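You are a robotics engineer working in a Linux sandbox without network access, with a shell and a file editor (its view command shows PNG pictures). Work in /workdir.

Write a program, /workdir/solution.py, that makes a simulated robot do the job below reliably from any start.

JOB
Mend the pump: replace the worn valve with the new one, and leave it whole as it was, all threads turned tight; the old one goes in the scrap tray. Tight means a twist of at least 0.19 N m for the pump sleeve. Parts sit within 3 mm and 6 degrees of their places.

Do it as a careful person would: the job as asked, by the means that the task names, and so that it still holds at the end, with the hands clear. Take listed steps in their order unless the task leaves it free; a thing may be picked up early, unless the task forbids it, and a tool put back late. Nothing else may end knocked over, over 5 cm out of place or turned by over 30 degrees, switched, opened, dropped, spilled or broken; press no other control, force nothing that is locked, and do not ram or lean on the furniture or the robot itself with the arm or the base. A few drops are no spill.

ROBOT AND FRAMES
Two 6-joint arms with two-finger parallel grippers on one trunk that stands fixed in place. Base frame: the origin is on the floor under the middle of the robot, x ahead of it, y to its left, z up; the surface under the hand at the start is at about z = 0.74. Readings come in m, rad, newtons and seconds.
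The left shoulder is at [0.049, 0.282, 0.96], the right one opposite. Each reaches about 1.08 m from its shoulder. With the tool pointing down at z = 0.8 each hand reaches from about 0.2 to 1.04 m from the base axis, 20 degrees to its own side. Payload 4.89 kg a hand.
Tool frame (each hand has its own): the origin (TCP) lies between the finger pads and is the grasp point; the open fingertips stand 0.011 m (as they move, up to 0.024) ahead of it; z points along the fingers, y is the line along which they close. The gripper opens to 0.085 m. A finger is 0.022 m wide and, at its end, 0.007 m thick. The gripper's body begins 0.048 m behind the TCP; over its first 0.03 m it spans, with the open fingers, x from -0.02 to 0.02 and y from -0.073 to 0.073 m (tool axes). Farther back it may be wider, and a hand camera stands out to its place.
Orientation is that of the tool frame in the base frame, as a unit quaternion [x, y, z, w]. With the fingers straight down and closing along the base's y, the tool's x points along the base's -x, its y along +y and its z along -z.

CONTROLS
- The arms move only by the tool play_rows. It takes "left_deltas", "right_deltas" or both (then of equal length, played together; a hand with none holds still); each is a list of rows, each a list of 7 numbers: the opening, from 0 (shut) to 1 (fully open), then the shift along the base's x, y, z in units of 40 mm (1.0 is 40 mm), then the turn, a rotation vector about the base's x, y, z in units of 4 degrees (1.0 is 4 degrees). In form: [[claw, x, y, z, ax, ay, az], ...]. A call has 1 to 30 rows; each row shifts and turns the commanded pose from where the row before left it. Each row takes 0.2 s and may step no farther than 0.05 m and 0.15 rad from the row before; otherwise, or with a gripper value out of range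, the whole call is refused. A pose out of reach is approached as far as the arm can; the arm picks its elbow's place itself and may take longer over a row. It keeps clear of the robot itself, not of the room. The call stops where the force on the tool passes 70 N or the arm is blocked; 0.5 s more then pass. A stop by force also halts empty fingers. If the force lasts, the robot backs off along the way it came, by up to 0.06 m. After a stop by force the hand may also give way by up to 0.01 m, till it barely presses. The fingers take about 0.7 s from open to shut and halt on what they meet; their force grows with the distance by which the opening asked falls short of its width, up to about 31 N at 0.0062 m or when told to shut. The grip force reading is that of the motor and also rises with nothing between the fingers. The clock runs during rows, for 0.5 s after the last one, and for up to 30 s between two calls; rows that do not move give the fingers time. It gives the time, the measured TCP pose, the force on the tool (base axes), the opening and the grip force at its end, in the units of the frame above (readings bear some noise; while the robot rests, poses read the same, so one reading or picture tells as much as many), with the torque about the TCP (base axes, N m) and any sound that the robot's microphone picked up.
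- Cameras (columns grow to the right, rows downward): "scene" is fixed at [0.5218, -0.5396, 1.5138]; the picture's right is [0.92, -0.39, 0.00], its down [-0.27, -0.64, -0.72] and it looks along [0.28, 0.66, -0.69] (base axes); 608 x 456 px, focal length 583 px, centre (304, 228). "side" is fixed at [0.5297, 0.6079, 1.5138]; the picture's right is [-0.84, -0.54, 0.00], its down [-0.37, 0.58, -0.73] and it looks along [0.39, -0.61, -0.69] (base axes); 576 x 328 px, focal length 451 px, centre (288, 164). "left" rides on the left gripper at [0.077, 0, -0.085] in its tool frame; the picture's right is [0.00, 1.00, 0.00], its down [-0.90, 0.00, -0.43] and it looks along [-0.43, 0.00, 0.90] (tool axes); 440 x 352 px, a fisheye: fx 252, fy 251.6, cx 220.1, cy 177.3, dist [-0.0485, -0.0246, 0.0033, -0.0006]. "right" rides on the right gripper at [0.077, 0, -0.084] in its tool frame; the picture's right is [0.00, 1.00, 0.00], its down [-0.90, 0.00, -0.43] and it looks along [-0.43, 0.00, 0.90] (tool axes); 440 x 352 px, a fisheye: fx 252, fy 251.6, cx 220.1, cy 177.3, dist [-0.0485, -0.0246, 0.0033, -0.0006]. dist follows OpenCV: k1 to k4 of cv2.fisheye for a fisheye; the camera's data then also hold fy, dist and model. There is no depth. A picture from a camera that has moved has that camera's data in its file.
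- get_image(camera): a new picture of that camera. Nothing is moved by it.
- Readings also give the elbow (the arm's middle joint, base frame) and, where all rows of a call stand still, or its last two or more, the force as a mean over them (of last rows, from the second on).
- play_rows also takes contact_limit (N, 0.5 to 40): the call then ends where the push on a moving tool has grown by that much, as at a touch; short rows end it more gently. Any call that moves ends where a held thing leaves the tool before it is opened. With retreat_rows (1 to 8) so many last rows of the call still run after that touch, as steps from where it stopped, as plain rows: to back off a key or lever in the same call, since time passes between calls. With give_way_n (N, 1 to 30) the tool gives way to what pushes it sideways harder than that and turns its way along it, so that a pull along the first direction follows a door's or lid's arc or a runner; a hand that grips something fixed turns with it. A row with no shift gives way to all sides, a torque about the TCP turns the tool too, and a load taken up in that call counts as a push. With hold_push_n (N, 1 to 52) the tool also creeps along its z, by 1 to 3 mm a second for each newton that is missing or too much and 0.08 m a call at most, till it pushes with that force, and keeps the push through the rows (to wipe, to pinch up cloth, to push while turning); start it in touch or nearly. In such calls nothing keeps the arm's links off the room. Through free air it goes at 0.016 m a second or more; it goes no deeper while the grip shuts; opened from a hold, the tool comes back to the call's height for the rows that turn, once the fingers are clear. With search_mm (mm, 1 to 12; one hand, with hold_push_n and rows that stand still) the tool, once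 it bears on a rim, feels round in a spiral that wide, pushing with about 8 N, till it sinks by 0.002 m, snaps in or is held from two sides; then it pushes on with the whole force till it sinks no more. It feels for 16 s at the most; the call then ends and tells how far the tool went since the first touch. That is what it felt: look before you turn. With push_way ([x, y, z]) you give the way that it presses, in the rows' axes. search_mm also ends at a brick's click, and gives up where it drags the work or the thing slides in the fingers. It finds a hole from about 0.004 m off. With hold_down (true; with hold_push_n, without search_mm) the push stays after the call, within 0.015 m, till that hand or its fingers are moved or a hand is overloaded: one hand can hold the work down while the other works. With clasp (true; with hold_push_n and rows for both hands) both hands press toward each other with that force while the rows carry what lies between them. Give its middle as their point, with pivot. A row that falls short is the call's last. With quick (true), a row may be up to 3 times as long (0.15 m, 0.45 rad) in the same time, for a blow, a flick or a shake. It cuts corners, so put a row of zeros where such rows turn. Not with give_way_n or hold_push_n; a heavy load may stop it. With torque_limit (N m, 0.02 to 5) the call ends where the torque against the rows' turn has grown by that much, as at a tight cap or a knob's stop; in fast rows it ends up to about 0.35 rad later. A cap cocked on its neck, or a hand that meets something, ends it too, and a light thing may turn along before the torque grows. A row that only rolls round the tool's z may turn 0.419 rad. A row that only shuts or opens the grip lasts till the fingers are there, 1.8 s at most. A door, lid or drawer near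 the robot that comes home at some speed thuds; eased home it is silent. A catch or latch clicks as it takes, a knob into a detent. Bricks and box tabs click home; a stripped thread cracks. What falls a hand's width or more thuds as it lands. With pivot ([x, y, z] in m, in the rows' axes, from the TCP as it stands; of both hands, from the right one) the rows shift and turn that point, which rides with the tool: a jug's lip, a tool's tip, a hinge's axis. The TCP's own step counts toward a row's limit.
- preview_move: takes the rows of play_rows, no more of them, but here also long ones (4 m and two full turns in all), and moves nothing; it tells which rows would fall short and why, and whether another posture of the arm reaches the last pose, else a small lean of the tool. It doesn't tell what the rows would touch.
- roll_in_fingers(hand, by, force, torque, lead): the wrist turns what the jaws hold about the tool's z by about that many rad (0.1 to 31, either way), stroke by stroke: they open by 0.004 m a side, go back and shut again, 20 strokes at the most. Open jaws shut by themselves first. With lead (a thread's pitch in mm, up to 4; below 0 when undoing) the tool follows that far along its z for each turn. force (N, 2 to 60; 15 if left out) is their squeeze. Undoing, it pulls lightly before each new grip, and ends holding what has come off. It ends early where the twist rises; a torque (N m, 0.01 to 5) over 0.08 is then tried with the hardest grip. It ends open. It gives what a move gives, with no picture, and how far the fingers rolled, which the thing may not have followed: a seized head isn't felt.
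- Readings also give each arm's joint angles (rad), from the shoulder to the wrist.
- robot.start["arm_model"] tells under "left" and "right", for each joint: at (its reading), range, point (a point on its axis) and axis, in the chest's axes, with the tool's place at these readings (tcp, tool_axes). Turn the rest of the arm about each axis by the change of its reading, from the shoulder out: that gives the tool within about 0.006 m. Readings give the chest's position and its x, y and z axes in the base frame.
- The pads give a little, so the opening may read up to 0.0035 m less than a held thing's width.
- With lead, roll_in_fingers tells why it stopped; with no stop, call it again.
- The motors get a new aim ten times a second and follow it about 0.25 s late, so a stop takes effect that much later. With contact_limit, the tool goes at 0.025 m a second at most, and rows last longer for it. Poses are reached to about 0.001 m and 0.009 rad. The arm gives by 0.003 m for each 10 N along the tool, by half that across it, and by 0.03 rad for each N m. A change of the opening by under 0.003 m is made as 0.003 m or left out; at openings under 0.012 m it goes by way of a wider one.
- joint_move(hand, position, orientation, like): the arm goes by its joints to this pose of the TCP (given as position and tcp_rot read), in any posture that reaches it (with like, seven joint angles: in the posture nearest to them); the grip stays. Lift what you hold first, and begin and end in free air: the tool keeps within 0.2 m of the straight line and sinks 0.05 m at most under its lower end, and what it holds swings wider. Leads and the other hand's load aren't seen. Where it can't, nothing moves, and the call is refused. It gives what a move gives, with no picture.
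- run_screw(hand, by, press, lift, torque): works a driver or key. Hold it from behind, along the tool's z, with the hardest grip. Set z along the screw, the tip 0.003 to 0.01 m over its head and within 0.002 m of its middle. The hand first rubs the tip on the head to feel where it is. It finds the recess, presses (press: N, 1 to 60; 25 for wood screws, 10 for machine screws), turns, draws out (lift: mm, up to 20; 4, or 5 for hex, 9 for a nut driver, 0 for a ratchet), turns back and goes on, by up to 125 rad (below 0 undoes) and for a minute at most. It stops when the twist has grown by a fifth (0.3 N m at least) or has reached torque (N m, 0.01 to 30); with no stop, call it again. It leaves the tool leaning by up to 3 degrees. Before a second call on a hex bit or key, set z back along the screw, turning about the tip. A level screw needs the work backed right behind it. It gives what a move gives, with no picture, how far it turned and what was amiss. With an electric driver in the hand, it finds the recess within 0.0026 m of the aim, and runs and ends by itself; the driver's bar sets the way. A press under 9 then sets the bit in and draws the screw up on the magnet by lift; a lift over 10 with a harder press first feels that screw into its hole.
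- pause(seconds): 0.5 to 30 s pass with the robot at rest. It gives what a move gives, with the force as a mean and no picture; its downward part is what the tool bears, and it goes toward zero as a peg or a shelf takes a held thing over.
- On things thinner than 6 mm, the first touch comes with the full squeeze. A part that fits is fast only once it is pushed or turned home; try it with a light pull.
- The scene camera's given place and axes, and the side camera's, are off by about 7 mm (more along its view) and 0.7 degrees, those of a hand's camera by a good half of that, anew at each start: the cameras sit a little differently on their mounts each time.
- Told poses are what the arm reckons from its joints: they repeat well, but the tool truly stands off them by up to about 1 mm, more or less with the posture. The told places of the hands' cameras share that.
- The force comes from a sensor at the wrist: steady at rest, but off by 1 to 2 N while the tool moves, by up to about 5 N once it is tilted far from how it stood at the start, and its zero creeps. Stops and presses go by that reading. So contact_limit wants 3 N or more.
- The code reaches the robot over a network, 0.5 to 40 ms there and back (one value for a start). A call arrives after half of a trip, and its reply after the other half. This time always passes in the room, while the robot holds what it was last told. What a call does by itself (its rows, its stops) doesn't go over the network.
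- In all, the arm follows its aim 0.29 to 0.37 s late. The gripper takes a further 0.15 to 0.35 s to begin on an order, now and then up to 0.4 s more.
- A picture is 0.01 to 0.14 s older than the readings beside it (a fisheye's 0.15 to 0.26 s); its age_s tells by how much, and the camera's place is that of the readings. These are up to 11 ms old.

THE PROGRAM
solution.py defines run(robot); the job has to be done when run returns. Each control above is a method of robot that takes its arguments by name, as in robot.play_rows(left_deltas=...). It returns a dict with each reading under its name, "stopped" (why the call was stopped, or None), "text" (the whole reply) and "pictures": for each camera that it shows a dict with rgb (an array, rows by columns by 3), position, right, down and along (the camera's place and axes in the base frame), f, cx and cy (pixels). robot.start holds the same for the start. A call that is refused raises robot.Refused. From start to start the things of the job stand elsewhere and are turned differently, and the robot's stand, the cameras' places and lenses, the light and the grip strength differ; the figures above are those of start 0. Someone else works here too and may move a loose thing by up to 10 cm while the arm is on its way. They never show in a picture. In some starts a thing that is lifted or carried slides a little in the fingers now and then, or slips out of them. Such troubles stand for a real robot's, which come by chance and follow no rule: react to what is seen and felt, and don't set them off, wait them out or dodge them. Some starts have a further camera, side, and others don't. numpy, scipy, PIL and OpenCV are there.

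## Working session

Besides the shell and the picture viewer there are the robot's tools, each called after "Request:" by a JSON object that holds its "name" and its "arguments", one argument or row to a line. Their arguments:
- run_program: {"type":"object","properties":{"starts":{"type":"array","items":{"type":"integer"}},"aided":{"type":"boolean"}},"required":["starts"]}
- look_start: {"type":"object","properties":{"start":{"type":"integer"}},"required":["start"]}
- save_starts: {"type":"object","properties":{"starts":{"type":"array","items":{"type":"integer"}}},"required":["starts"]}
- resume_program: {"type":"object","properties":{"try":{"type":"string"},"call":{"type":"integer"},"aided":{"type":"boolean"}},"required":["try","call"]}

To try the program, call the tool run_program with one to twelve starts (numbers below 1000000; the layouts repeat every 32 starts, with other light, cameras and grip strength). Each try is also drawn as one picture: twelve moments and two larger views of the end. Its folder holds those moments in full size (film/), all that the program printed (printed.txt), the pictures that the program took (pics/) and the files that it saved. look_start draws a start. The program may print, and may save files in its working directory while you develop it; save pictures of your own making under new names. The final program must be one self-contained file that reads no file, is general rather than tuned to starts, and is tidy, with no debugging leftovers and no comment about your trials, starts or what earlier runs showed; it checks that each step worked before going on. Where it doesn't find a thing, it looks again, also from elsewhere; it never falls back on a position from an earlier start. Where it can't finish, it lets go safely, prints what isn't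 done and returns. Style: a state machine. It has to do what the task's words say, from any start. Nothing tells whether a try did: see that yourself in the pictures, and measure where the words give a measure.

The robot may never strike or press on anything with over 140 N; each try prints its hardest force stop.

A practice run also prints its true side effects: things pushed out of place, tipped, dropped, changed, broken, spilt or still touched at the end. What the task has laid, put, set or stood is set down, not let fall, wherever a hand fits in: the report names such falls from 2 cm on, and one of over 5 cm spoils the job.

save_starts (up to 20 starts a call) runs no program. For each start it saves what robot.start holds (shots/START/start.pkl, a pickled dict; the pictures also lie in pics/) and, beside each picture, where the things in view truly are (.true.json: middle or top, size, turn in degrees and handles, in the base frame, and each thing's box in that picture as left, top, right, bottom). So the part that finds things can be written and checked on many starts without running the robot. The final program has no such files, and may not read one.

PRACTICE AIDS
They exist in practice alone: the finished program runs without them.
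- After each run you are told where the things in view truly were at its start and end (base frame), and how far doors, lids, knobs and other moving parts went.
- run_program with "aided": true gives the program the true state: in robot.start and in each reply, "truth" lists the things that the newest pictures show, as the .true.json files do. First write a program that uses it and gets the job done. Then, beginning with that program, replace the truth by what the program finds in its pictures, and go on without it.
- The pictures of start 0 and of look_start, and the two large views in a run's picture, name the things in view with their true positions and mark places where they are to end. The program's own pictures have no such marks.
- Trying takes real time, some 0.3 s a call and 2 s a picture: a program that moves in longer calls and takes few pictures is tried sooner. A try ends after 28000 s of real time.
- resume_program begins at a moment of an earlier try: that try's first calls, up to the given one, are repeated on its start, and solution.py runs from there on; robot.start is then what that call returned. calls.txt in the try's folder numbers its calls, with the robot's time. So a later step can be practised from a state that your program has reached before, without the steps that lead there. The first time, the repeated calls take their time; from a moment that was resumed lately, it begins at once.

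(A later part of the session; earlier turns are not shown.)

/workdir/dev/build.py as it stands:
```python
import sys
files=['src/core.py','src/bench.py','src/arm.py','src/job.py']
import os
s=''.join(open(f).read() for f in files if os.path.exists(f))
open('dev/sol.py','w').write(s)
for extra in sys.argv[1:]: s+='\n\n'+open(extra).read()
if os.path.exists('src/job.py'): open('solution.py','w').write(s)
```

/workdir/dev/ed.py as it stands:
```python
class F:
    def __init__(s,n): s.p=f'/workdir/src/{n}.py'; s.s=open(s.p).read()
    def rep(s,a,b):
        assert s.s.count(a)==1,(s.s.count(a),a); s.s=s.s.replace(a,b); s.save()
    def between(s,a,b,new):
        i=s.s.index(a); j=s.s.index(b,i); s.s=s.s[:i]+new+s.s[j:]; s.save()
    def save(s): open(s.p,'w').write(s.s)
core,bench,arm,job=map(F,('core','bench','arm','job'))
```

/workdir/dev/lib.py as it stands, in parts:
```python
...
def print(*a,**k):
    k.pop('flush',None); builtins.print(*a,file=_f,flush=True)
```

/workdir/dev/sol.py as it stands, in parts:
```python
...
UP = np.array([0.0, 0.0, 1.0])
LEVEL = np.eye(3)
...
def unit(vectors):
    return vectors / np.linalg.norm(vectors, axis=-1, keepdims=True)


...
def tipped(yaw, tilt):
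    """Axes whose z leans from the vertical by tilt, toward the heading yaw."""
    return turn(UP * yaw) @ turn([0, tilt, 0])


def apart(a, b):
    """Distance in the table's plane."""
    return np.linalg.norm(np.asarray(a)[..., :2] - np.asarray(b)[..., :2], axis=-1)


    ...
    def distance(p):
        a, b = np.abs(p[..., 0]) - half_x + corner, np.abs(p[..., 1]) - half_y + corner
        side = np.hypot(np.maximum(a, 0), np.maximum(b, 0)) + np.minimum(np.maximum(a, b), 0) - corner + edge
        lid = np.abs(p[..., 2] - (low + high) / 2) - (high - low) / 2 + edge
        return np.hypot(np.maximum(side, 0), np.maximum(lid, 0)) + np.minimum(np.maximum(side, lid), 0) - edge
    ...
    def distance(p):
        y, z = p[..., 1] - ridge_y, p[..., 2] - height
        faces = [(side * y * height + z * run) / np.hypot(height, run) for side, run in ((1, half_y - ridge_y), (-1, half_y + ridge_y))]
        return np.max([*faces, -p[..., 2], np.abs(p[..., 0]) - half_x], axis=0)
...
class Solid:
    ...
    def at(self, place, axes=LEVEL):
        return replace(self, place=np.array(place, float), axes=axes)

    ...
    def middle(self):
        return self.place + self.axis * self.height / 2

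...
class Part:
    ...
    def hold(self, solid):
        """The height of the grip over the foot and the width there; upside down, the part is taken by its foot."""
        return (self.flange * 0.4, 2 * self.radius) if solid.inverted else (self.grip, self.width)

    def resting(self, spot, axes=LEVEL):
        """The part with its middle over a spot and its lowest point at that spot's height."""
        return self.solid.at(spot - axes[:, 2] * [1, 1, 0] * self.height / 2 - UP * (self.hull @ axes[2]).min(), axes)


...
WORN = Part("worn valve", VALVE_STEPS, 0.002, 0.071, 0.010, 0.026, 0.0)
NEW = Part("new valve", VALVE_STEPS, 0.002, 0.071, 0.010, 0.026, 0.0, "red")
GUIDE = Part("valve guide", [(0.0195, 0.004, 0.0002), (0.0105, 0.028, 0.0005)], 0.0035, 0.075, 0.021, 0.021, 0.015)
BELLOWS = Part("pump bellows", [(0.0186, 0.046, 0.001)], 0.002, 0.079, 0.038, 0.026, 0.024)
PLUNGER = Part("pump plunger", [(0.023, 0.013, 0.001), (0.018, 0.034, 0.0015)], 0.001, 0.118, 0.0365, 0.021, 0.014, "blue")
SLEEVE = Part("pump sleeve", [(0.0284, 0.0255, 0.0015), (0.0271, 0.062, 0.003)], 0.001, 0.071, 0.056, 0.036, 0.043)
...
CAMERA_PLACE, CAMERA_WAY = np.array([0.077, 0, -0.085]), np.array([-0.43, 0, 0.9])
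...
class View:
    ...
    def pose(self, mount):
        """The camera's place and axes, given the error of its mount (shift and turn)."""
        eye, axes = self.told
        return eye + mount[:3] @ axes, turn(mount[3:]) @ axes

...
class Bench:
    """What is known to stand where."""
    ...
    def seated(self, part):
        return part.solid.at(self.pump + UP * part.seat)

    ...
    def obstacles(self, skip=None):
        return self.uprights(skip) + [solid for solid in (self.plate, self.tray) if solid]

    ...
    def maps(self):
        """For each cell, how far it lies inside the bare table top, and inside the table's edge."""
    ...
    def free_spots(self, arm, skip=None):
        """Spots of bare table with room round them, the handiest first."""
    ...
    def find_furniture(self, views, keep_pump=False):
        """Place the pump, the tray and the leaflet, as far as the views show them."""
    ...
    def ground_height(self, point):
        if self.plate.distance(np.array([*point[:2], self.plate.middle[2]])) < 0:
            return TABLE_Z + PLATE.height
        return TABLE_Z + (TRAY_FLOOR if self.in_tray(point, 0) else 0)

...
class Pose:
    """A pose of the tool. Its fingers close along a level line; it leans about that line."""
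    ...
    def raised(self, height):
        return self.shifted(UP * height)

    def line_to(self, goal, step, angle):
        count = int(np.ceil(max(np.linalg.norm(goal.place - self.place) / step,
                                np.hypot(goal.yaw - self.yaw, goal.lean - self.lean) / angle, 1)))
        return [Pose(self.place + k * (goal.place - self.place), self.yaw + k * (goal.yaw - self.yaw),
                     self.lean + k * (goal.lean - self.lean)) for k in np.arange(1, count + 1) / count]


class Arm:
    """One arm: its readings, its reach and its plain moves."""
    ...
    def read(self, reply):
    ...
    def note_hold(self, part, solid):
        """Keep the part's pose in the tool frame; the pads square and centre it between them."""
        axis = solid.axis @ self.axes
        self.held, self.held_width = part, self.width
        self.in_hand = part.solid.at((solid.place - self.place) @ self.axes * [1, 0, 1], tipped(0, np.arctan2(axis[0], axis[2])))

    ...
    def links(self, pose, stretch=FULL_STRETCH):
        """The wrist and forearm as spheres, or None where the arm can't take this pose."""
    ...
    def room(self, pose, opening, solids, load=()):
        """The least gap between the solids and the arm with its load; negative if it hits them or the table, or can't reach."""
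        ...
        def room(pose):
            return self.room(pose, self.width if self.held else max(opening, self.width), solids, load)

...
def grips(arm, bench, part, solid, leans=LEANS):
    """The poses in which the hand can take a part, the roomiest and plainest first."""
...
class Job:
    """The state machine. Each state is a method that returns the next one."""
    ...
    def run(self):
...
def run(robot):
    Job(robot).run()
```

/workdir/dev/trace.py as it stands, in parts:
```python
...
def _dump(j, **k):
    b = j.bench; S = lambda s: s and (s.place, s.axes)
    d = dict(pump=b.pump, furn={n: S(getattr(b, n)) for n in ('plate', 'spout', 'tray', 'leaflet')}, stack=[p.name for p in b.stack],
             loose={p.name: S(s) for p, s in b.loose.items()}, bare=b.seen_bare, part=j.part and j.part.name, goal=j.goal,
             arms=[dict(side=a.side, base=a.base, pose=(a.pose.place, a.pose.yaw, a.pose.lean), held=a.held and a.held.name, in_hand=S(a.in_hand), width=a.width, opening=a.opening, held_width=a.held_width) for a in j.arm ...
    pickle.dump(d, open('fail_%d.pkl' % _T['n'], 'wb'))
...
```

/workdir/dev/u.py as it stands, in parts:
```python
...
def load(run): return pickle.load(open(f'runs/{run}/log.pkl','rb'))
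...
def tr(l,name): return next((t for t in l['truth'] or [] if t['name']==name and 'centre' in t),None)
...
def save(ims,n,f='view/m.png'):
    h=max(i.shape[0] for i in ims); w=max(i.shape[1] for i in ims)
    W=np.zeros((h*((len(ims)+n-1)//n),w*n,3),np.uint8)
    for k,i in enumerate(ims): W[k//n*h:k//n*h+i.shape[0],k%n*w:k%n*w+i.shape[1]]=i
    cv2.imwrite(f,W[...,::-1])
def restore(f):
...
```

View /workdir/runs/018_start114/film.png

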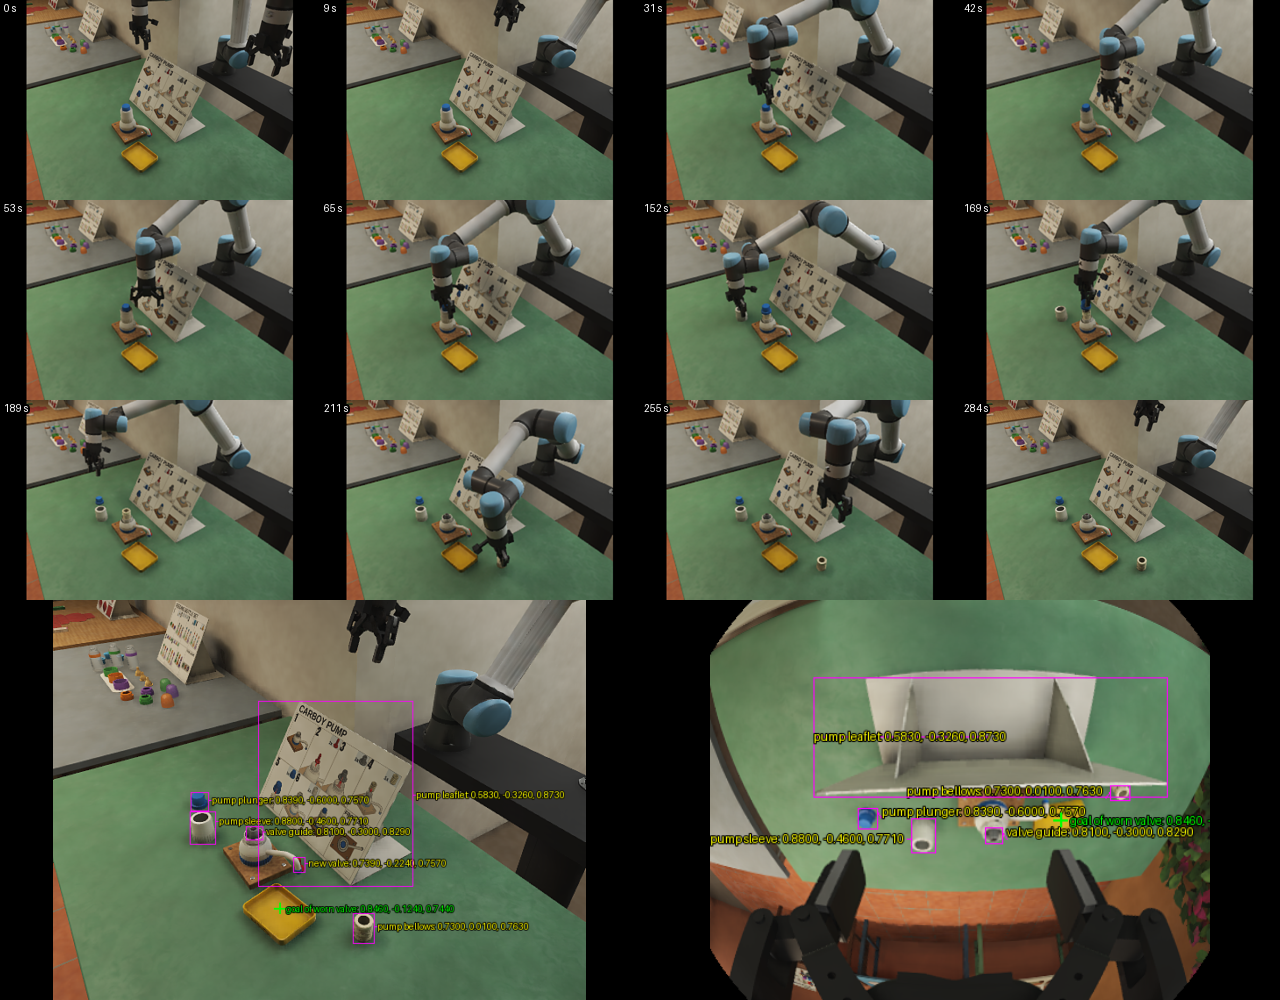

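```bash
cd /workdir && cat > /tmp/a.py <<'E'
exec(open('dev/u.py').read())
for r in ['016_start100','016_start117','016_start115','016_start97','016_start111']:
    L=load(r); out=[]
    for l in L:
        t=tr(l,'pump sleeve')
        if t: out.append((l['state'][:4],t['yaw'],t['centre'][2]))
    o=[out[0]]+[b for a,b in zip(out,out[1:]) if a[1:]!=b[1:]]
    print(r,o)
E
python3 /tmp/a.py; grep -E "sleeve|yaw" runs/016_start117/log.txt | grep -A2 -E "sleeve" | cut -c1-160 | head -40; sed -n 270,293p runs/022_start128/calls.txt;  sed -n 250,275p runs/022_start130/calls.txt
```

```text
016_start100 [('surv', -90.0, 0.842), ('set_', -90.0, 0.771), ('insp', -90.0, 0.842)]
016_start117 [('surv', -90.0, 0.842), ('set_', -90.0, 0.771), ('insp', -91.0, 0.842)]
016_start115 [('surv', -90.0, 0.842), ('set_', -95.0, 0.771), ('insp', -96.0, 0.842)]
016_start97 [('surv', -90.0, 0.842), ('set_', -90.0, 0.771), ('insp', -91.0, 0.842)]
016_start111 [('surv', -90.0, 0.842), ('set_', -90.0, 0.771), ('insp', -91.0, 0.842)]
== take_off pump sleeve aside t=60 call 46
   plan left aside [0.791 0.05  0.861] yaw 0 lean 0
   roll [0.7902 0.0497 0.8739] yaw 130 0.0561
== set_down pump sleeve aside t=141 call 56
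   feel 2.0 off [0.9, -0.2] F [-0.2, 0.3, 0.3] w 0.0561 yaw 0 lean 0 [0.651, 0.1, 0.772]
   plan left aside [0.791 0.05  0.896] yaw 0 lean 0
--
== pick_up pump sleeve pump t=426 call 264
   plan left pump [0.65  0.101 0.79 ] yaw 0 lean 0
== put_in pump sleeve pump t=437 call 273
   feel 0.6 off [0.6, -0.5] F [0.8, -0.4, 0.5] w 0.0561 yaw 0 lean -0 [0.79, 0.05, 0.848]
== screw_on pump sleeve pump t=451 call 281
   roll [0.79   0.0493 0.8627] yaw -13 0.0691
== check_seat pump sleeve pump t=523 call 289
   feel 1.4 off [0.1, 0.2] F [0.3, 0.7, 1.0] w 0.0431 yaw 0 lean 0 [0.79, 0.05, 0.842]
== inspect pump sleeve None t=530 call 294
270 436.2 s play_rows
271 437.5 s play_rows
272 440.1 s play_rows
273 441.7 s play_rows
274 443.1 s play_rows
275 444.8 s play_rows
276 450.2 s play_rows
277 451.2 s play_rows
278 524.4 s roll_in_fingers
279 526.6 s play_rows
280 527.5 s play_rows
281 528.9 s play_rows
282 530.1 s play_rows
283 530.9 s play_rows
284 531.9 s play_rows
285 533.4 s play_rows
286 535.0 s play_rows
287 536.4 s play_rows
288 538.7 s play_rows
289 539.7 s play_rows
290 541.8 s play_rows
291 542.8 s play_rows
292 542.8 s get_image
293 547.0 s play_rows
250 426.2 s play_rows
251 428.4 s play_rows
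252 429.3 s play_rows
253 430.6 s play_rows
254 433.3 s play_rows
255 435.0 s play_rows
256 436.5 s play_rows
257 438.5 s play_rows
258 501.1 s roll_in_fingers
259 503.4 s play_rows
260 504.3 s play_rows
261 505.8 s play_rows
262 507.3 s play_rows
263 508.6 s play_rows
264 509.5 s play_rows
265 510.6 s play_rows
266 511.9 s play_rows
267 513.7 s play_rows
268 515.2 s play_rows
269 517.6 s play_rows
270 518.7 s play_rows
271 521.0 s play_rows
272 522.1 s play_rows
273 522.2 s get_image
274 526.4 s play_rows
```

```bash
cd /workdir && cat > /tmp/a.py <<'E'
exec(open('dev/u.py').read())
j,d=restore('runs/018_start114/fail_126.pkl'); b=j.bench; arm=j.main_arm
print(arm.side,arm.base,b.pump,b.leaflet.place,b.tray.place,{p.name:s.place for p,s in b.loose.items()})
t=time.time()
G=list(grips(arm,b,GUIDE,b.seated(GUIDE))); print(len(G),time.time()-t)
for g in G[:40]: print(np.round(g.place,3),round(np.degrees(g.yaw)),round(np.degrees(g.lean)),round(arm.room(g,0.046,b.obstacles(GUIDE)),4))
print(b.free_spots(arm,GUIDE))
im=np.zeros((len(b.XS),len(b.YS),3),np.uint8); m=b.maps(); im[...,1]=(m[0]>0)*120; im[...,2]=(m[1]>0)*80
for s in b.obstacles(): im[(s.distance(b.CELLS+UP*.01)<0).reshape(im.shape[:2])]=(255,255,255)
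for s in b.free_spots(arm,GUIDE): im[tuple(np.rint((s-b.CELLS[0])[:2]/.01).astype(int))]=(255,0,0)
save([cv2.resize(im[::-1,::-1],None,fx=5,fy=5,interpolation=0)],1)
E
python3 /tmp/a.py; cat shots/18/pics/000_scene.true.json | python3 -c "import json,sys; [print(t) for t in json.load(sys.stdin)]" 2>&1 | cut -c1-260
```

```text
right [ 0.06 -0.42  0.96] [ 0.81 -0.3   0.74] [ 0.59 -0.34  0.74] [ 0.85 -0.12  0.74] {'new valve': array([ 0.74, -0.22,  0.74]), 'pump sleeve': array([ 0.88, -0.46,  0.74]), 'pump plunger': array([ 0.84, -0.6 ,  0.74]), 'pump bellows': array([0.73, 0.01, 0.74])}
63 0.5554840564727783
[ 0.81 -0.3   0.85] 0 0 0.0056
[ 0.81 -0.3   0.85] -15 0 0.0056
[ 0.81 -0.3   0.85] 15 0 0.0056
[ 0.81 -0.3   0.85] -30 0 0.0056
[ 0.81 -0.3   0.85] 30 0 0.0056
[ 0.81 -0.3   0.85] -45 0 0.0056
[ 0.81 -0.3   0.85] 45 0 0.0056
[ 0.81 -0.3   0.85] 0 -10 0.0048
[ 0.81 -0.3   0.85] 0 10 0.0048
[ 0.81 -0.3   0.85] -60 0 0.0056
[ 0.81 -0.3   0.85] 60 0 0.0056
[ 0.81 -0.3   0.85] -15 -10 0.0048
[ 0.81 -0.3   0.85] -15 10 0.0048
[ 0.81 -0.3   0.85] 15 -10 0.0048
[ 0.81 -0.3   0.85] 15 10 0.0048
[ 0.81 -0.3   0.85] -75 0 0.0056
[ 0.81 -0.3   0.85] 75 0 0.0056
[ 0.81 -0.3   0.85] -30 -10 0.0048
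[ 0.81 -0.3   0.85] -30 10 0.0048
[ 0.81 -0.3   0.85] 30 -10 0.0048
[ 0.81 -0.3   0.85] 30 10 0.0048
[ 0.81 -0.3   0.85] -90 0 0.0056
[ 0.81 -0.3   0.85] 90 0 0.0056
[ 0.81 -0.3   0.85] -45 -10 0.0048
[ 0.81 -0.3   0.85] -45 10 0.0048
[ 0.81 -0.3   0.85] 45 -10 0.0048
[ 0.81 -0.3   0.85] 45 10 0.0048
[ 0.81 -0.3   0.85] -105 0 0.0056
[ 0.81 -0.3   0.85] 105 0 0.0056
[ 0.81 -0.3   0.85] -60 -10 0.0048
[ 0.81 -0.3   0.85] -60 10 0.0048
[ 0.81 -0.3   0.85] 60 -10 0.0048
[ 0.81 -0.3   0.85] 60 10 0.0048
[ 0.81 -0.3   0.85] -120 0 0.0056
[ 0.81 -0.3   0.85] 120 0 0.0056
[ 0.81 -0.3   0.85] -75 -10 0.0037
[ 0.81 -0.3   0.85] -75 10 0.0048
[ 0.81 -0.3   0.85] 75 -10 0.0048
[ 0.81 -0.3   0.85] 75 10 0.0048
[ 0.81 -0.3   0.85] -135 0 0.0056
[array([ 0.8 , -0.43,  0.74]), array([ 0.8 , -0.47,  0.74]), array([ 0.81, -0.51,  0.74]), array([0.63, 0.  , 0.74]), array([0.59, 0.  , 0.74])]
time_s
things
```

View /workdir/view/m.png

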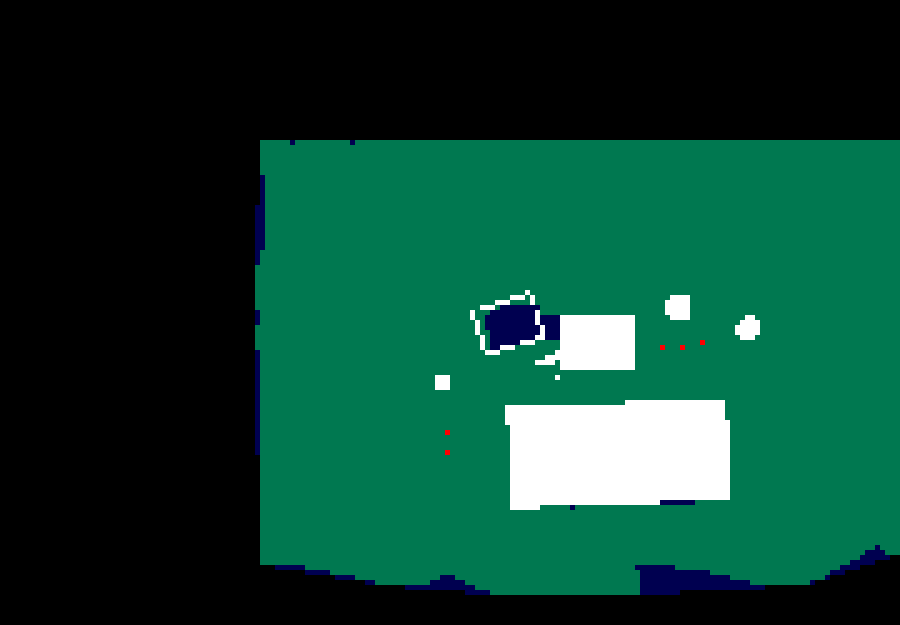

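```bash
cd /workdir && cat > /tmp/a.py <<'E'
exec(open('dev/u.py').read())
j,d=restore('runs/018_start114/fail_126.pkl'); b=j.bench; arm=j.main_arm
print(b.leaflet.axes)
ob=b.obstacles(GUIDE)
for s in b.free_spots(arm,GUIDE):
    print(s,[ (l,round(1000*max(arm.room(Pose(s+UP*.039,np.radians(y),np.radians(l)),.046,ob) for y in (0,90,-90)))) for l in (0,-10,10,-20,20,-30,30)])
    p=Pose(s+UP*.039); L=arm.links(p)
    if L is not None: print('   ',np.round(1000*(b.leaflet.distance(L[:,:3])-L[:,3])), arm.links(p.raised(.07)) is not None)
print(np.round(arm.links(Pose(b.pump+UP*.11)),3))
xs=np.arange(.4,1.1,.02); ys=np.arange(.3,-.9,-.02)
for x in xs[::-1]:
    print('%.2f'%x,''.join((lambda r:'#' if r>.012 else '+' if r>.0015 else '.')(arm.room(Pose(np.array([x,y,.779])),.046,ob)) for y in ys))
E
python3 /tmp/a.py; python3 -c "
import json
for t in json.load(open('/workdir/shots/18/pics/000_scene.true.json'))['things']: print(t)"
```

```text
[[-0.04 -1.    0.  ]
 [ 1.   -0.04  0.  ]
 [ 0.    0.    1.  ]]
[ 0.8  -0.43  0.74] [(0, -3), (-10, 1), (10, 1), (-20, -13), (20, -7), (-30, -20), (30, -4)]
    [ 79.  66.  52.  40.  19.  -3.   8.  58. 107. 156.] True
[ 0.8  -0.47  0.74] [(0, -8), (-10, -5), (10, -5), (-20, -4), (20, -3), (-30, 0), (30, 0)]
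    [ 79.  62.  46.  35.  13.  -8.  13.  62. 110. 159.] True
[ 0.81 -0.51  0.74] [(0, -7), (-10, -4), (10, -4), (-20, 1), (20, 1), (-30, 15), (30, 15)]
    [ 87.  68.  49.  37.  15.  -7.   9.  58. 106. 155.] True
[0.63 0.   0.74] [(0, -26), (-10, -18), (10, -17), (-20, -13), (20, -3), (-30, -21), (30, 0)]
    [ 16. -25.  -2.  -9. -26.  10.  56. 101. 146. 192.] True
[0.59 0.   0.74] [(0, -45), (-10, -27), (10, -20), (-20, -23), (20, -13), (-30, -18), (30, -7)]
    [ 15. -45. -33. -37.  -3.  40.  83. 127. 170. 214.] True
[[ 0.71 -0.3   1.09  0.07]
 [ 0.71 -0.36  1.09  0.07]
 [ 0.71 -0.43  1.09  0.07]
 [ 0.66 -0.43  1.12  0.06]
 [ 0.61 -0.43  1.14  0.06]
 [ 0.56 -0.43  1.17  0.06]
 [ 0.51 -0.43  1.19  0.06]
 [ 0.46 -0.43  1.22  0.06]
 [ 0.41 -0.43  1.24  0.06]
 [ 0.36 -0.42  1.26  0.06]]
1.08 ............................................................
1.06 ............................................................
1.04 ............................................................
1.02 ............................................................
1.00 ............................................................
0.98 ............................................................
0.96 ............................................................
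0.94 ................................................+...........
0.92 ................................................+###........
0.90 ................................................+#####......
0.88 ..............................................+++########...
0.86 ................................................+#########..
0.84 ................................................+###########
0.82 .............................................+..+###########
0.80 .............................................+++############
0.78 ................++...........................+##############
0.76 ............................................+###############
0.74 .....................+.......................++#############
0.72 ..............................................+#############
0.70 ..................................................##########
0.68 ...+..............................................##########
0.66 ..#+..............................................##########
0.64 .##+.+............................................+#########
0.62 ###+#+............................................+#########
0.60 #####+............................................+#########
0.58 #####+++..........................................+#########
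0.56 #######+...........................................#########
0.54 #######++......................................+#++#########
0.52 #########......................................+############
0.50 #########......................................+############
0.48 ##########.......+.............................+############
0.46 ##########....++##+..........................+##############
0.44 ##########.++######+.................+++++++++##############
0.42 ####################++++++##################################
0.40 ############################################################
{'name': 'new valve', 'centre': [0.739, -0.224, 0.757], 'size': [0.026, 0.026, 0.034], 'yaw': 111.0, 'tilt': 0, 'foot_top_z': [0.74, 0.774], 'box': [289, 299, 302, 317]}
{'name': 'pump plunger', 'centre': [0.81, -0.3, 0.875], 'size': [0.046, 0.046, 0.034], 'yaw': 90.0, 'tilt': 0, 'foot_top_z': [0.858, 0.892], 'box': [225, 243, 247, 265]}
{'name': 'pump sleeve', 'centre': [0.81, -0.3, 0.842], 'size': [0.056, 0.056, 0.062], 'yaw': 90.0, 'tilt': 0, 'foot_top_z': [0.811, 0.873], 'box': [221, 249, 255, 292]}
{'name': 'scrap tray', 'top': [0.846, -0.124, 0.744], 'size': [0.112, 0.082], 'yaw': 102.0}
{'name': 'pump leaflet', 'centre': [0.583, -0.326, 0.873], 'size': [0.42, 0.193, 0.265], 'yaw': 92.0, 'tilt': 0, 'foot_top_z': [0.74, 1.005], 'box': [232, 89, 440, 331]}
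```

```bash
cd /workdir && cat dev/t_survey.py; ls shots | tr '\n' ' '; ls runs | sed 's/_start/ /' | awk '{a[$1]=a[$1]" "$2} END{for(k in a) print k, a[k]}' | sort; df -h . | tail -1
```

```text
import sys,pickle,time,glob,json; sys.path[:0]=['dev']
from sol import *
from types import SimpleNamespace as NS
def arm_of(S,h): return NS(mount=np.zeros(6),place=np.array(S[h+'_position']),axes=Rotation.from_quat(S[h+'_tcp_rot']).as_matrix(),width=S[h+'_gripper_width'])
ims=[]; LT=pickle.load(open('dev/leaf.pkl','rb')); LT[18]=([.583,-.326],92)
for s in map(int,sys.argv[1:]):
    S=pickle.load(open(f'shots/{s}/start.pkl','rb')); t0=time.time()
    T={}
    for f in glob.glob(f'shots/{s}/pics/*.true.json'):
        for t in json.load(open(f))['things']: T[t['name']]=t
    V=[View(p,arm_of(S,c) if c in('left','right') else None) for c,p in S['pictures'].items() if c!='side']
    b=Bench(); [b.note_bare(v) for v in V]; b.find_furniture(V)
    g=lambda n: np.array(T[n].get('centre',T[n].get('top'))[:2])
    sc=lambda L,so,yaw=True: round(max(vote([v],L,np.array([[*so.place[:2],np.arctan2(so.axes[1,0],so.axes[0,0])]]))[0] for v in V),2) if so else None
    print(s) if 0 else None; 0 and print(s,'pump',None if b.pump is None else (np.round(apart(b.pump,g('pump sleeve'))*1000),sc(PUMP_LOOKS,BODY.at(b.pump))),'tray',b.tray and (np.round(apart(b.tray.place,g('scrap tray'))*1000),sc(TRAY_LOOKS,b.tray)),'leaf',b.leaflet and (np.round(b.leaflet.place[:2],3),round(np.degrees(np.arctan2(b.leaflet.axes[1,0],b.leaflet.axes[0,0]))),sc(LEAFLET_LOOKS,b.leaflet)),LT.get(s,[0,0])[:2],'%.1fs'%(time.time()-t0),flush=True)
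    print(s,b.pump is not None,b.tray is not None,b.leaflet and (sc(LEAFLET_LOOKS,b.leaflet),s in LT and (round(apart(b.leaflet.place,LT[s][0])*1000),round((np.degrees(np.arctan2(b.leaflet.axes[1,0],b.leaflet.axes[0,0]))-LT[s][1]+180)%360-180))),'%.1f'%(time.time()-t0),end=' | ')
    v=V[0]; im=v.rgb.astype(np.uint8).copy()
    if b.leaflet:
        P=np.array([[-.21,-.0965,0],[.21,-.0965,0],[.21,.055,.265],[-.21,.055,.265],[-.21,-.0965,0],[-.21,.0965,0],[-.21,.055,.265],[.21,.055,.265],[.21,.0965,0],[.21,-.0965,0]])@b.leaflet.axes.T+b.leaflet.place
        cv2.polylines(im,[np.rint(v.project(P)).astype(np.int32)],False,(255,0,255),2)
    top=b.maps()[1].ravel()
    for u in v.project(b.CELLS[(top>0)&(top<0.015)]): cv2.circle(im,np.rint(u).astype(int).tolist(),1,(255,255,0),-1)
    ims.append(cv2.resize(im,(304,228),interpolation=cv2.INTER_AREA))
while len(ims)%4: ims.append(ims[0]*0)
cv2.imwrite('view/s%s.png'%sys.argv[1],np.vstack([np.hstack(ims[i:i+4]) for i in range(0,len(ims),4)])[...,::-1])
0 1 10 11 12 13 14 15 16 17 18 19 2 20 21 22 23 24 25 26 27 28 29 3 30 31 4 5 6 7 8 9 003  0
004  0
005  0
006  0
007  1 11 12 16 3 4 6 9
008  0 13 14 17 2 20 32 5 57 7 8 91
009  0
010  0 10 18
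011  0 10 18
012  0
013  0
014  0
015  0
016  100 101 102 111 113 114 115 117 120 97 98 99
017  111 114 117 98
018  103 104 105 106 107 108 109 110 112 114 116 118
019  108
020  108
021  100
022  128 129 130 131 133 134
/dev/vda        252G  3.4G   78G   5% /
```

```bash
cd /workdir && cat > /tmp/e.py <<'E'
exec(open('dev/ed.py').read())
bench.between('    def free_spots(', '    def find_furniture(', '''    def free_spots(self, arm, skip=None):
        """A few spots of bare table with room for a part and for the arm over it, the handiest first."""
        bare, top = (distances.ravel() for distances in self.maps())
        spots, solids = self.CELLS[(bare > 0.05) & (top > 0.08)], self.obstacles(skip)
        room = np.min([solid.distance(spots + UP * 0.01) - (0.04 if solid is self.leaflet else 0) for solid in solids], axis=0)
        reach = apart(spots, arm.base)
        cost = apart(spots, self.pump) + 3 * np.maximum(reach - 0.8, 0) + 3 * np.maximum(0.55 - reach, 0)
        order = np.argsort(cost + 6 * np.maximum(0.08 - room, 0))
        chosen = list(self.avoid)
        for spot in spots[order[room[order] > 0.05]]:
            if all(apart(spot, other) > 0.04 for other in chosen) and arm.room(Pose(spot + UP * 0.035), 0.06, solids) > 0.012:
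                chosen.append(spot)
            if len(chosen) == len(self.avoid) + 5:
                break
        return chosen[len(self.avoid):]

''')
E
python3 /tmp/e.py
cat >> dev/trace.py <<'E'
_take_off = Job.take_off
def take_off(j):
    if not _T.get('dumped'):
        _T['dumped'] = True; _dump(j); import os; os.rename('fail_%d.pkl' % _T['n'], 'bench.pkl')
    return _take_off(j)
Job.take_off = take_off
E
python3 dev/build.py dev/trace.py
cat > dev/mock.py <<'E'
# kinematic stand-in for the robot and the vision, to test the planning alone
exec(open('dev/u.py').read())
import sol, random, io, contextlib
M=NS(log=[],true={},hook=None,dist=0,looks=0)
def _move(a,goal,speed=None,**o):
    M.dist+=np.linalg.norm(goal.place-a.place)
    for p in a.pose.line_to(goal,.02,.2):
        if a.links(p,.815) is None: M.log.append('OUT OF REACH %s %s'%(M.state,np.round(p.place,2))); break
    a.pose=goal; a.place,a.axes=goal.place,goal.axes; a.stopped=''
    if not a.held: a.width=a.opening
    return True
def _wait(a,rows=2):
    if not a.held: a.width=a.opening
def _feel(a,pose,beyond=0): _move(a,pose); return 0.0
def _take(a,part,solid): a.opening=0; a.width=part.hold(solid)[1]; a.note_hold(part,solid); M.true.pop(part,None); return True
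def _roll(a,by,t):
    a.held=None; a.width=SLEEVE.width; _move(a,Pose(a.place+UP*(.013 if by<0 else -.006),a.pose.yaw,0)); a.width=SLEEVE.width; return 'come off twist'
_wd=Arm.withdraw
def _withdraw(a):
    if a.held and M.state=='set_down':
        s=a.in_hand; s=s.at(a.place+a.axes@s.place,a.axes@s.axes); b=M.job.bench; spot=s.middle.copy(); spot[2]=b.ground_height(spot)
        M.true[a.held]=a.held.resting(spot,tipped(s.azimuth,a.held.lying_tilt) if s.tilt>.8 else LEVEL)
    _wd(a)
Arm.move,Arm.wait,Arm.feel_down,Arm.take,Arm.roll,Arm.wring,Arm.look,Arm.withdraw=_move,_wait,_feel,_take,_roll,lambda a,t:1,lambda a:None,_withdraw
def _look(j):
    M.looks+=1
    if M.hook: M.hook(j)
    a=j.arm; return NS(eye=a.place+a.axes@CAMERA_PLACE,way=a.axes@CAMERA_WAY)
Job.look=_look
def sees(v,p,c=.8): return unit(p-v.eye)@unit(v.way)>c
def _track(b,v,p):
    if apart(M.true[p].middle,b.loose[p].middle)>.01 or M.true[p].lying!=b.loose[p].lying: return False
    b.loose[p]=M.true[p]; return True
def _ident(b,vs,p,m): b.loose[p]=M.true[p]; return True
Bench.track,Bench.identify=_track,_ident
Bench.find_tray=lambda b,v:True
Bench.strays=lambda b,v,p:[M.true[p].middle] if sees(v,M.true[p].middle) else []
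def _st(n):
    f=getattr(Job,n)
    def g(j):
        M.state=n
        if n!='choose': M.log.append('%s %s'%(n,j.part and j.part.name))
        try: return f(j)
        except Setback as e: M.log.append('!! %s %s: %s'%(n,j.part and j.part.name,e)); raise
    g.__name__=n; setattr(Job,n,g)
for n in 'search choose take_off pick_up set_down put_in screw_on check_seat tighten inspect recover give_up'.split(): _st(n)
_pl=Job.plan
def _plan(j,*a):
    g=_pl(j,*a); M.log.append('   plan %s %s %s yaw %.0f lean %.0f'%(j.arm.side,j.next_stop,np.round(g.place,2),np.degrees(g.yaw),np.degrees(g.lean))); return g
Job.plan=_plan
def simulate(f,hook=None,fresh=True):
    j,d=restore(f); b=j.bench; j.robot.Refused=KeyboardInterrupt; j.arm=j.main_arm
    if fresh:
        b.stack=[WORN,GUIDE,BELLOWS,PLUNGER,SLEEVE]; b.loose={NEW:b.loose[NEW]}
    M.log,M.true,M.hook,M.job,M.dist,M.looks=[],dict(b.loose),hook,j,0,0
    j.survey=j.choose
    o=io.StringIO()
    with contextlib.redirect_stdout(o): j.run()
    return 'mended' in o.getvalue(),o.getvalue()
E
cat > /tmp/a.py <<'E'
exec(open('dev/mock.py').read())
t=time.time(); print(simulate('runs/018_start114/fail_126.pkl'),time.time()-t,M.dist); print('\n'.join(M.log))
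E
python3 /tmp/a.py
```

```text
(True, 'The pump is mended: the new valve is in, the sleeve is tight and the worn valve lies in the tray.\n') 11.253142595291138 19.217559916987856
take_off pump sleeve
   plan right aside [ 0.81 -0.3   0.86] yaw 0 lean 0
set_down pump sleeve
take_off pump plunger
   plan right aside [ 0.81 -0.3   0.9 ] yaw 0 lean 0
set_down pump plunger
take_off pump bellows
   plan right aside [ 0.81 -0.3   0.86] yaw 0 lean 0
set_down pump bellows
take_off valve guide
   plan right aside [ 0.81 -0.3   0.85] yaw 0 lean 0
set_down valve guide
take_off worn valve
   plan right tray [ 0.81 -0.3   0.85] yaw 0 lean -10
set_down worn valve
pick_up new valve
   plan left aside [ 0.74 -0.22  0.78] yaw -180 lean 10
set_down new valve
pick_up new valve
   plan right pump [0.52 0.14 0.78] yaw 0 lean 0
put_in new valve
check_seat new valve
pick_up valve guide
   plan right pump [0.45 0.   0.78] yaw 0 lean 0
put_in valve guide
check_seat valve guide
pick_up pump bellows
   plan right pump [ 0.59 -0.71  0.78] yaw 0 lean 0
put_in pump bellows
check_seat pump bellows
pick_up pump plunger
   plan right pump [ 0.7  -0.7   0.78] yaw 0 lean 0
put_in pump plunger
check_seat pump plunger
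pick_up pump sleeve
   plan right pump [ 0.81 -0.68  0.79] yaw 0 lean 0
put_in pump sleeve
screw_on pump sleeve
check_seat pump sleeve
inspect pump sleeve
```

Request:
{"name": "run_program", "arguments": {
  "starts": [146,132,135,136,137,138,139,140,141,142,144,148],
  "aided": true
}}

```text
start 146: the program ran to its end; ended at 219 s after 96 calls; force stops 0; side effects: none; picture: runs/023_start146/film.png
truly, at the start (base frame, m): new valve middle [0.739, -0.224, 0.757], turned 111.0 degrees; pump plunger middle [0.81, -0.3, 0.875], turned 90.0 degrees; pump sleeve middle [0.81, -0.3, 0.842], turned 90.0 degrees; scrap tray top [0.846, -0.125, 0.744], turned 102.0 degrees; pump leaflet middle [0.583, -0.326, 0.873], turned 92.0 degrees
truly, at the end (base frame, m): new valve middle [0.739, -0.224, 0.757], turned 111.0 degrees; pump bellows middle [0.81, -0.301, 0.842], turned 90.0 degrees; pump plunger middle [0.749, -0.606, 0.757], turned 90.0 degrees; pump sleeve middle [0.829, -0.621, 0.771], turned 91.0 degrees; scrap tray top [0.846, -0.125, 0.744], turned 102.0 degrees; pump leaflet middle [0.583, -0.326, 0.873], turned 92.0 degrees
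Stopped, because the arm was stopped on its way. Not done: the worn valve isn't in the tray; the new valve isn't in the pump; the pump plunger isn't in the pump; the pump sleeve isn't in the pump; the sleeve isn't proven tight.

start 132: the program ran to its end; ended at 514 s after 271 calls; force stops 0; side effects: none; picture: runs/023_start132/film.png
truly, at the start (base frame, m): new valve middle [0.702, 0.113, 0.757], turned -23.0 degrees; pump plunger middle [0.74, 0.25, 0.875], turned -90.0 degrees; pump sleeve middle [0.74, 0.25, 0.842], turned -90.0 degrees; scrap tray top [0.826, 0.098, 0.744], turned -60.0 degrees
truly, at the end (base frame, m): new valve middle [0.74, 0.25, 0.828], turned -22.0 degrees; pump plunger middle [0.739, 0.25, 0.875], turned -90.0 degrees; pump sleeve middle [0.74, 0.25, 0.842], turned -91.0 degrees; worn valve middle [0.83, 0.094, 0.761], turned -90.0 degrees; scrap tray top [0.826, 0.098, 0.744], turned -60.0 degrees
The pump is mended: the new valve is in, the sleeve is tight and the worn valve lies in the tray.

start 135: the program ran to its end; ended at 512 s after 274 calls; force stops 0; side effects: none; picture: runs/023_start135/film.png
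truly, at the start (base frame, m): new valve middle [0.909, 0.036, 0.757], turned -31.0 degrees; pump plunger middle [0.79, 0.15, 0.875], turned -90.0 degrees; pump sleeve middle [0.79, 0.15, 0.842], turned -90.0 degrees; scrap tray top [0.79, -0.117, 0.744], turned -91.0 degrees
truly, at the end (base frame, m): new valve middle [0.79, 0.15, 0.828], turned -32.0 degrees; pump plunger middle [0.789, 0.15, 0.875], turned -90.0 degrees; pump sleeve middle [0.79, 0.15, 0.842], turned -85.0 degrees; worn valve middle [0.793, -0.119, 0.761], turned -90.0 degrees; scrap tray top [0.79, -0.117, 0.744], turned -91.0 degrees
The pump is mended: the new valve is in, the sleeve is tight and the worn valve lies in the tray.

start 136: the program ran to its end; ended at 540 s after 290 calls; force stops 0; side effects: none; picture: runs/023_start136/film.png
truly, at the start (base frame, m): new valve middle [0.735, 0.133, 0.757], turned -101.0 degrees; pump plunger middle [0.84, 0.2, 0.875], turned -90.0 degrees; pump sleeve middle [0.84, 0.2, 0.842], turned -90.0 degrees; scrap tray top [0.953, 0.043, 0.744], turned -80.0 degrees
truly, at the end (base frame, m): new valve middle [0.84, 0.2, 0.828], turned -101.0 degrees; pump plunger middle [0.839, 0.2, 0.875], turned -90.0 degrees; pump sleeve middle [0.84, 0.2, 0.842], turned -91.0 degrees; worn valve middle [0.95, 0.041, 0.761], turned -90.0 degrees; scrap tray top [0.953, 0.042, 0.744], turned -80.0 degrees
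The pump is mended: the new valve is in, the sleeve is tight and the worn valve lies in the tray.

start 137: the program ran to its end; ended at 513 s after 269 calls; force stops 0; side effects: none; picture: runs/023_start137/film.png
truly, at the start (base frame, m): new valve middle [0.855, 0.181, 0.757], turned 104.0 degrees; pump plunger middle [0.74, 0.15, 0.875], turned -90.0 degrees; pump sleeve middle [0.74, 0.15, 0.842], turned -90.0 degrees; scrap tray top [0.787, -0.161, 0.744], turned -97.0 degrees
truly, at the end (base frame, m): new valve middle [0.74, 0.15, 0.828], turned 104.0 degrees; pump plunger middle [0.74, 0.149, 0.875], turned -90.0 degrees; pump sleeve middle [0.74, 0.15, 0.842], turned -90.0 degrees; worn valve middle [0.791, -0.153, 0.761], turned -90.0 degrees; scrap tray top [0.787, -0.161, 0.744], turned -97.0 degrees
The pump is mended: the new valve is in, the sleeve is tight and the worn valve lies in the tray.

start 138: the program ran to its end; ended at 546 s after 288 calls; force stops 0; side effects: none; picture: runs/023_start138/film.png
truly, at the start (base frame, m): new valve middle [0.799, -0.006, 0.757], turned 128.0 degrees; pump plunger middle [0.89, 0.15, 0.875], turned -90.0 degrees; pump sleeve middle [0.89, 0.15, 0.842], turned -90.0 degrees; scrap tray top [0.93, -0.158, 0.744], turned -83.0 degrees
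truly, at the end (base frame, m): new valve middle [0.89, 0.149, 0.828], turned 128.0 degrees; pump plunger middle [0.89, 0.149, 0.875], turned -99.0 degrees; pump sleeve middle [0.89, 0.15, 0.842], turned -87.0 degrees; worn valve middle [0.929, -0.163, 0.761], turned -120.0 degrees; scrap tray top [0.93, -0.158, 0.744], turned -83.0 degrees
The pump is mended: the new valve is in, the sleeve is tight and the worn valve lies in the tray.

start 139: the program ran to its end; ended at 512 s after 277 calls; force stops 0; side effects: none; picture: runs/023_start139/film.png
truly, at the start (base frame, m): new valve middle [0.8, 0.074, 0.757], turned 164.0 degrees; pump plunger middle [0.69, 0.1, 0.875], turned -90.0 degrees; pump sleeve middle [0.69, 0.1, 0.842], turned -90.0 degrees; scrap tray top [0.613, -0.092, 0.744], turned 99.0 degrees; scrap tray middle [0.613, -0.092, 0.751], turned 99.0 degrees
truly, at the end (base frame, m): pump plunger middle [0.69, 0.1, 0.875], turned -90.0 degrees; pump sleeve middle [0.69, 0.1, 0.842], turned -91.0 degrees; worn valve middle [0.612, -0.097, 0.761], turned -89.0 degrees; scrap tray top [0.613, -0.092, 0.744], turned 99.0 degrees
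The pump is mended: the new valve is in, the sleeve is tight and the worn valve lies in the tray.

start 140: the program ran to its end; ended at 551 s after 305 calls; force stops 0; side effects: none; picture: runs/023_start140/film.png
truly, at the start (base frame, m): new valve middle [0.925, 0.027, 0.757], turned 136.0 degrees; pump plunger middle [0.74, 0.2, 0.875], turned -90.0 degrees; pump sleeve middle [0.74, 0.2, 0.842], turned -90.0 degrees; scrap tray top [0.712, -0.048, 0.744], turned 91.0 degrees; scrap tray middle [0.712, -0.048, 0.751], turned 91.0 degrees
truly, at the end (base frame, m): new valve middle [0.74, 0.2, 0.828], turned 137.0 degrees; pump plunger middle [0.74, 0.2, 0.875], turned -90.0 degrees; pump sleeve middle [0.74, 0.2, 0.842], turned -91.0 degrees; worn valve middle [0.712, -0.05, 0.761], turned -90.0 degrees; scrap tray top [0.712, -0.048, 0.744], turned 91.0 degrees
The pump is mended: the new valve is in, the sleeve is tight and the worn valve lies in the tray.

start 141: the program ran to its end; ended at 573 s after 307 calls; force stops 0; side effects: none; picture: runs/023_start141/film.png
truly, at the start (base frame, m): new valve middle [0.95, 0.077, 0.757], turned -101.0 degrees; pump plunger middle [0.79, 0.1, 0.875], turned -90.0 degrees; pump sleeve middle [0.79, 0.1, 0.842], turned -90.0 degrees; scrap tray top [0.787, -0.213, 0.744], turned 128.0 degrees
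truly, at the end (base frame, m): new valve middle [0.79, 0.099, 0.828], turned -71.0 degrees; pump plunger middle [0.79, 0.099, 0.875], turned -90.0 degrees; pump sleeve middle [0.79, 0.1, 0.842], turned -92.0 degrees; worn valve middle [0.782, -0.207, 0.761], turned -89.0 degrees; scrap tray top [0.787, -0.213, 0.744], turned 128.0 degrees
The pump is mended: the new valve is in, the sleeve is tight and the worn valve lies in the tray.

start 142: the program ran to its end; ended at 506 s after 274 calls; force stops 0; side effects: none; picture: runs/023_start142/film.png
truly, at the start (base frame, m): new valve middle [0.88, 0.119, 0.757], turned -31.0 degrees; pump plunger middle [0.79, 0.2, 0.875], turned -90.0 degrees; pump sleeve middle [0.79, 0.2, 0.842], turned -90.0 degrees; scrap tray top [0.829, -0.072, 0.744], turned -102.0 degrees
truly, at the end (base frame, m): new valve middle [0.79, 0.201, 0.828], turned -31.0 degrees; pump plunger middle [0.79, 0.201, 0.875], turned -89.0 degrees; pump sleeve middle [0.79, 0.2, 0.842], turned -92.0 degrees; worn valve middle [0.827, -0.073, 0.761], turned -89.0 degrees; scrap tray top [0.829, -0.072, 0.744], turned -102.0 degrees
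The pump is mended: the new valve is in, the sleeve is tight and the worn valve lies in the tray.

start 144: the program ran to its end; ended at 457 s after 286 calls; force stops 0; side effects: none; picture: runs/023_start144/film.png
truly, at the start (base frame, m): new valve middle [0.777, 0.0, 0.757], turned -99.0 degrees; pump plunger middle [0.69, 0.1, 0.875], turned -90.0 degrees; pump sleeve middle [0.69, 0.1, 0.842], turned -90.0 degrees; scrap tray top [0.655, -0.089, 0.744], turned -107.0 degrees; scrap tray middle [0.655, -0.089, 0.751], turned -107.0 degrees
truly, at the end (base frame, m): new valve middle [0.777, 0.0, 0.757], turned -99.0 degrees; valve guide middle [0.54, -0.01, 0.754], turned -90.0 degrees; pump bellows middle [0.58, 0.231, 0.763], turned -91.0 degrees; pump plunger middle [0.691, 0.26, 0.757], turned -91.0 degrees; pump sleeve middle [0.55, 0.1, 0.771], turned -90.0 degrees; worn valve middle [0.653, -0.093, 0.761], turned -90.0 degrees; scrap tray top [0.655, -0.089, 0.744], turned -107.0 degrees
Stopped, because the step 'search' kept failing. Not done: the new valve isn't in the pump; the valve guide isn't in the pump; the pump bellows isn't in the pump; the pump plunger isn't in the pump; the pump sleeve isn't in the pump; the sleeve isn't proven tight.

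start 148: the program ran to its end; ended at 522 s after 293 calls; force stops 0; side effects: none; picture: runs/023_start148/film.png
truly, at the start (base frame, m): new valve middle [0.912, 0.046, 0.757], turned 68.0 degrees; pump plunger middle [0.84, 0.2, 0.875], turned -90.0 degrees; pump sleeve middle [0.84, 0.2, 0.842], turned -90.0 degrees; scrap tray top [0.813, 0.035, 0.744], turned 102.0 degrees
truly, at the end (base frame, m): new valve middle [0.84, 0.201, 0.828], turned 112.0 degrees; pump plunger middle [0.84, 0.2, 0.875], turned -90.0 degrees; pump sleeve middle [0.84, 0.2, 0.842], turned -91.0 degrees; worn valve middle [0.812, 0.031, 0.761], turned -90.0 degrees; scrap tray top [0.813, 0.035, 0.744], turned 102.0 degrees
The pump is mended: the new valve is in, the sleeve is tight and the worn valve lies in the tray.
```

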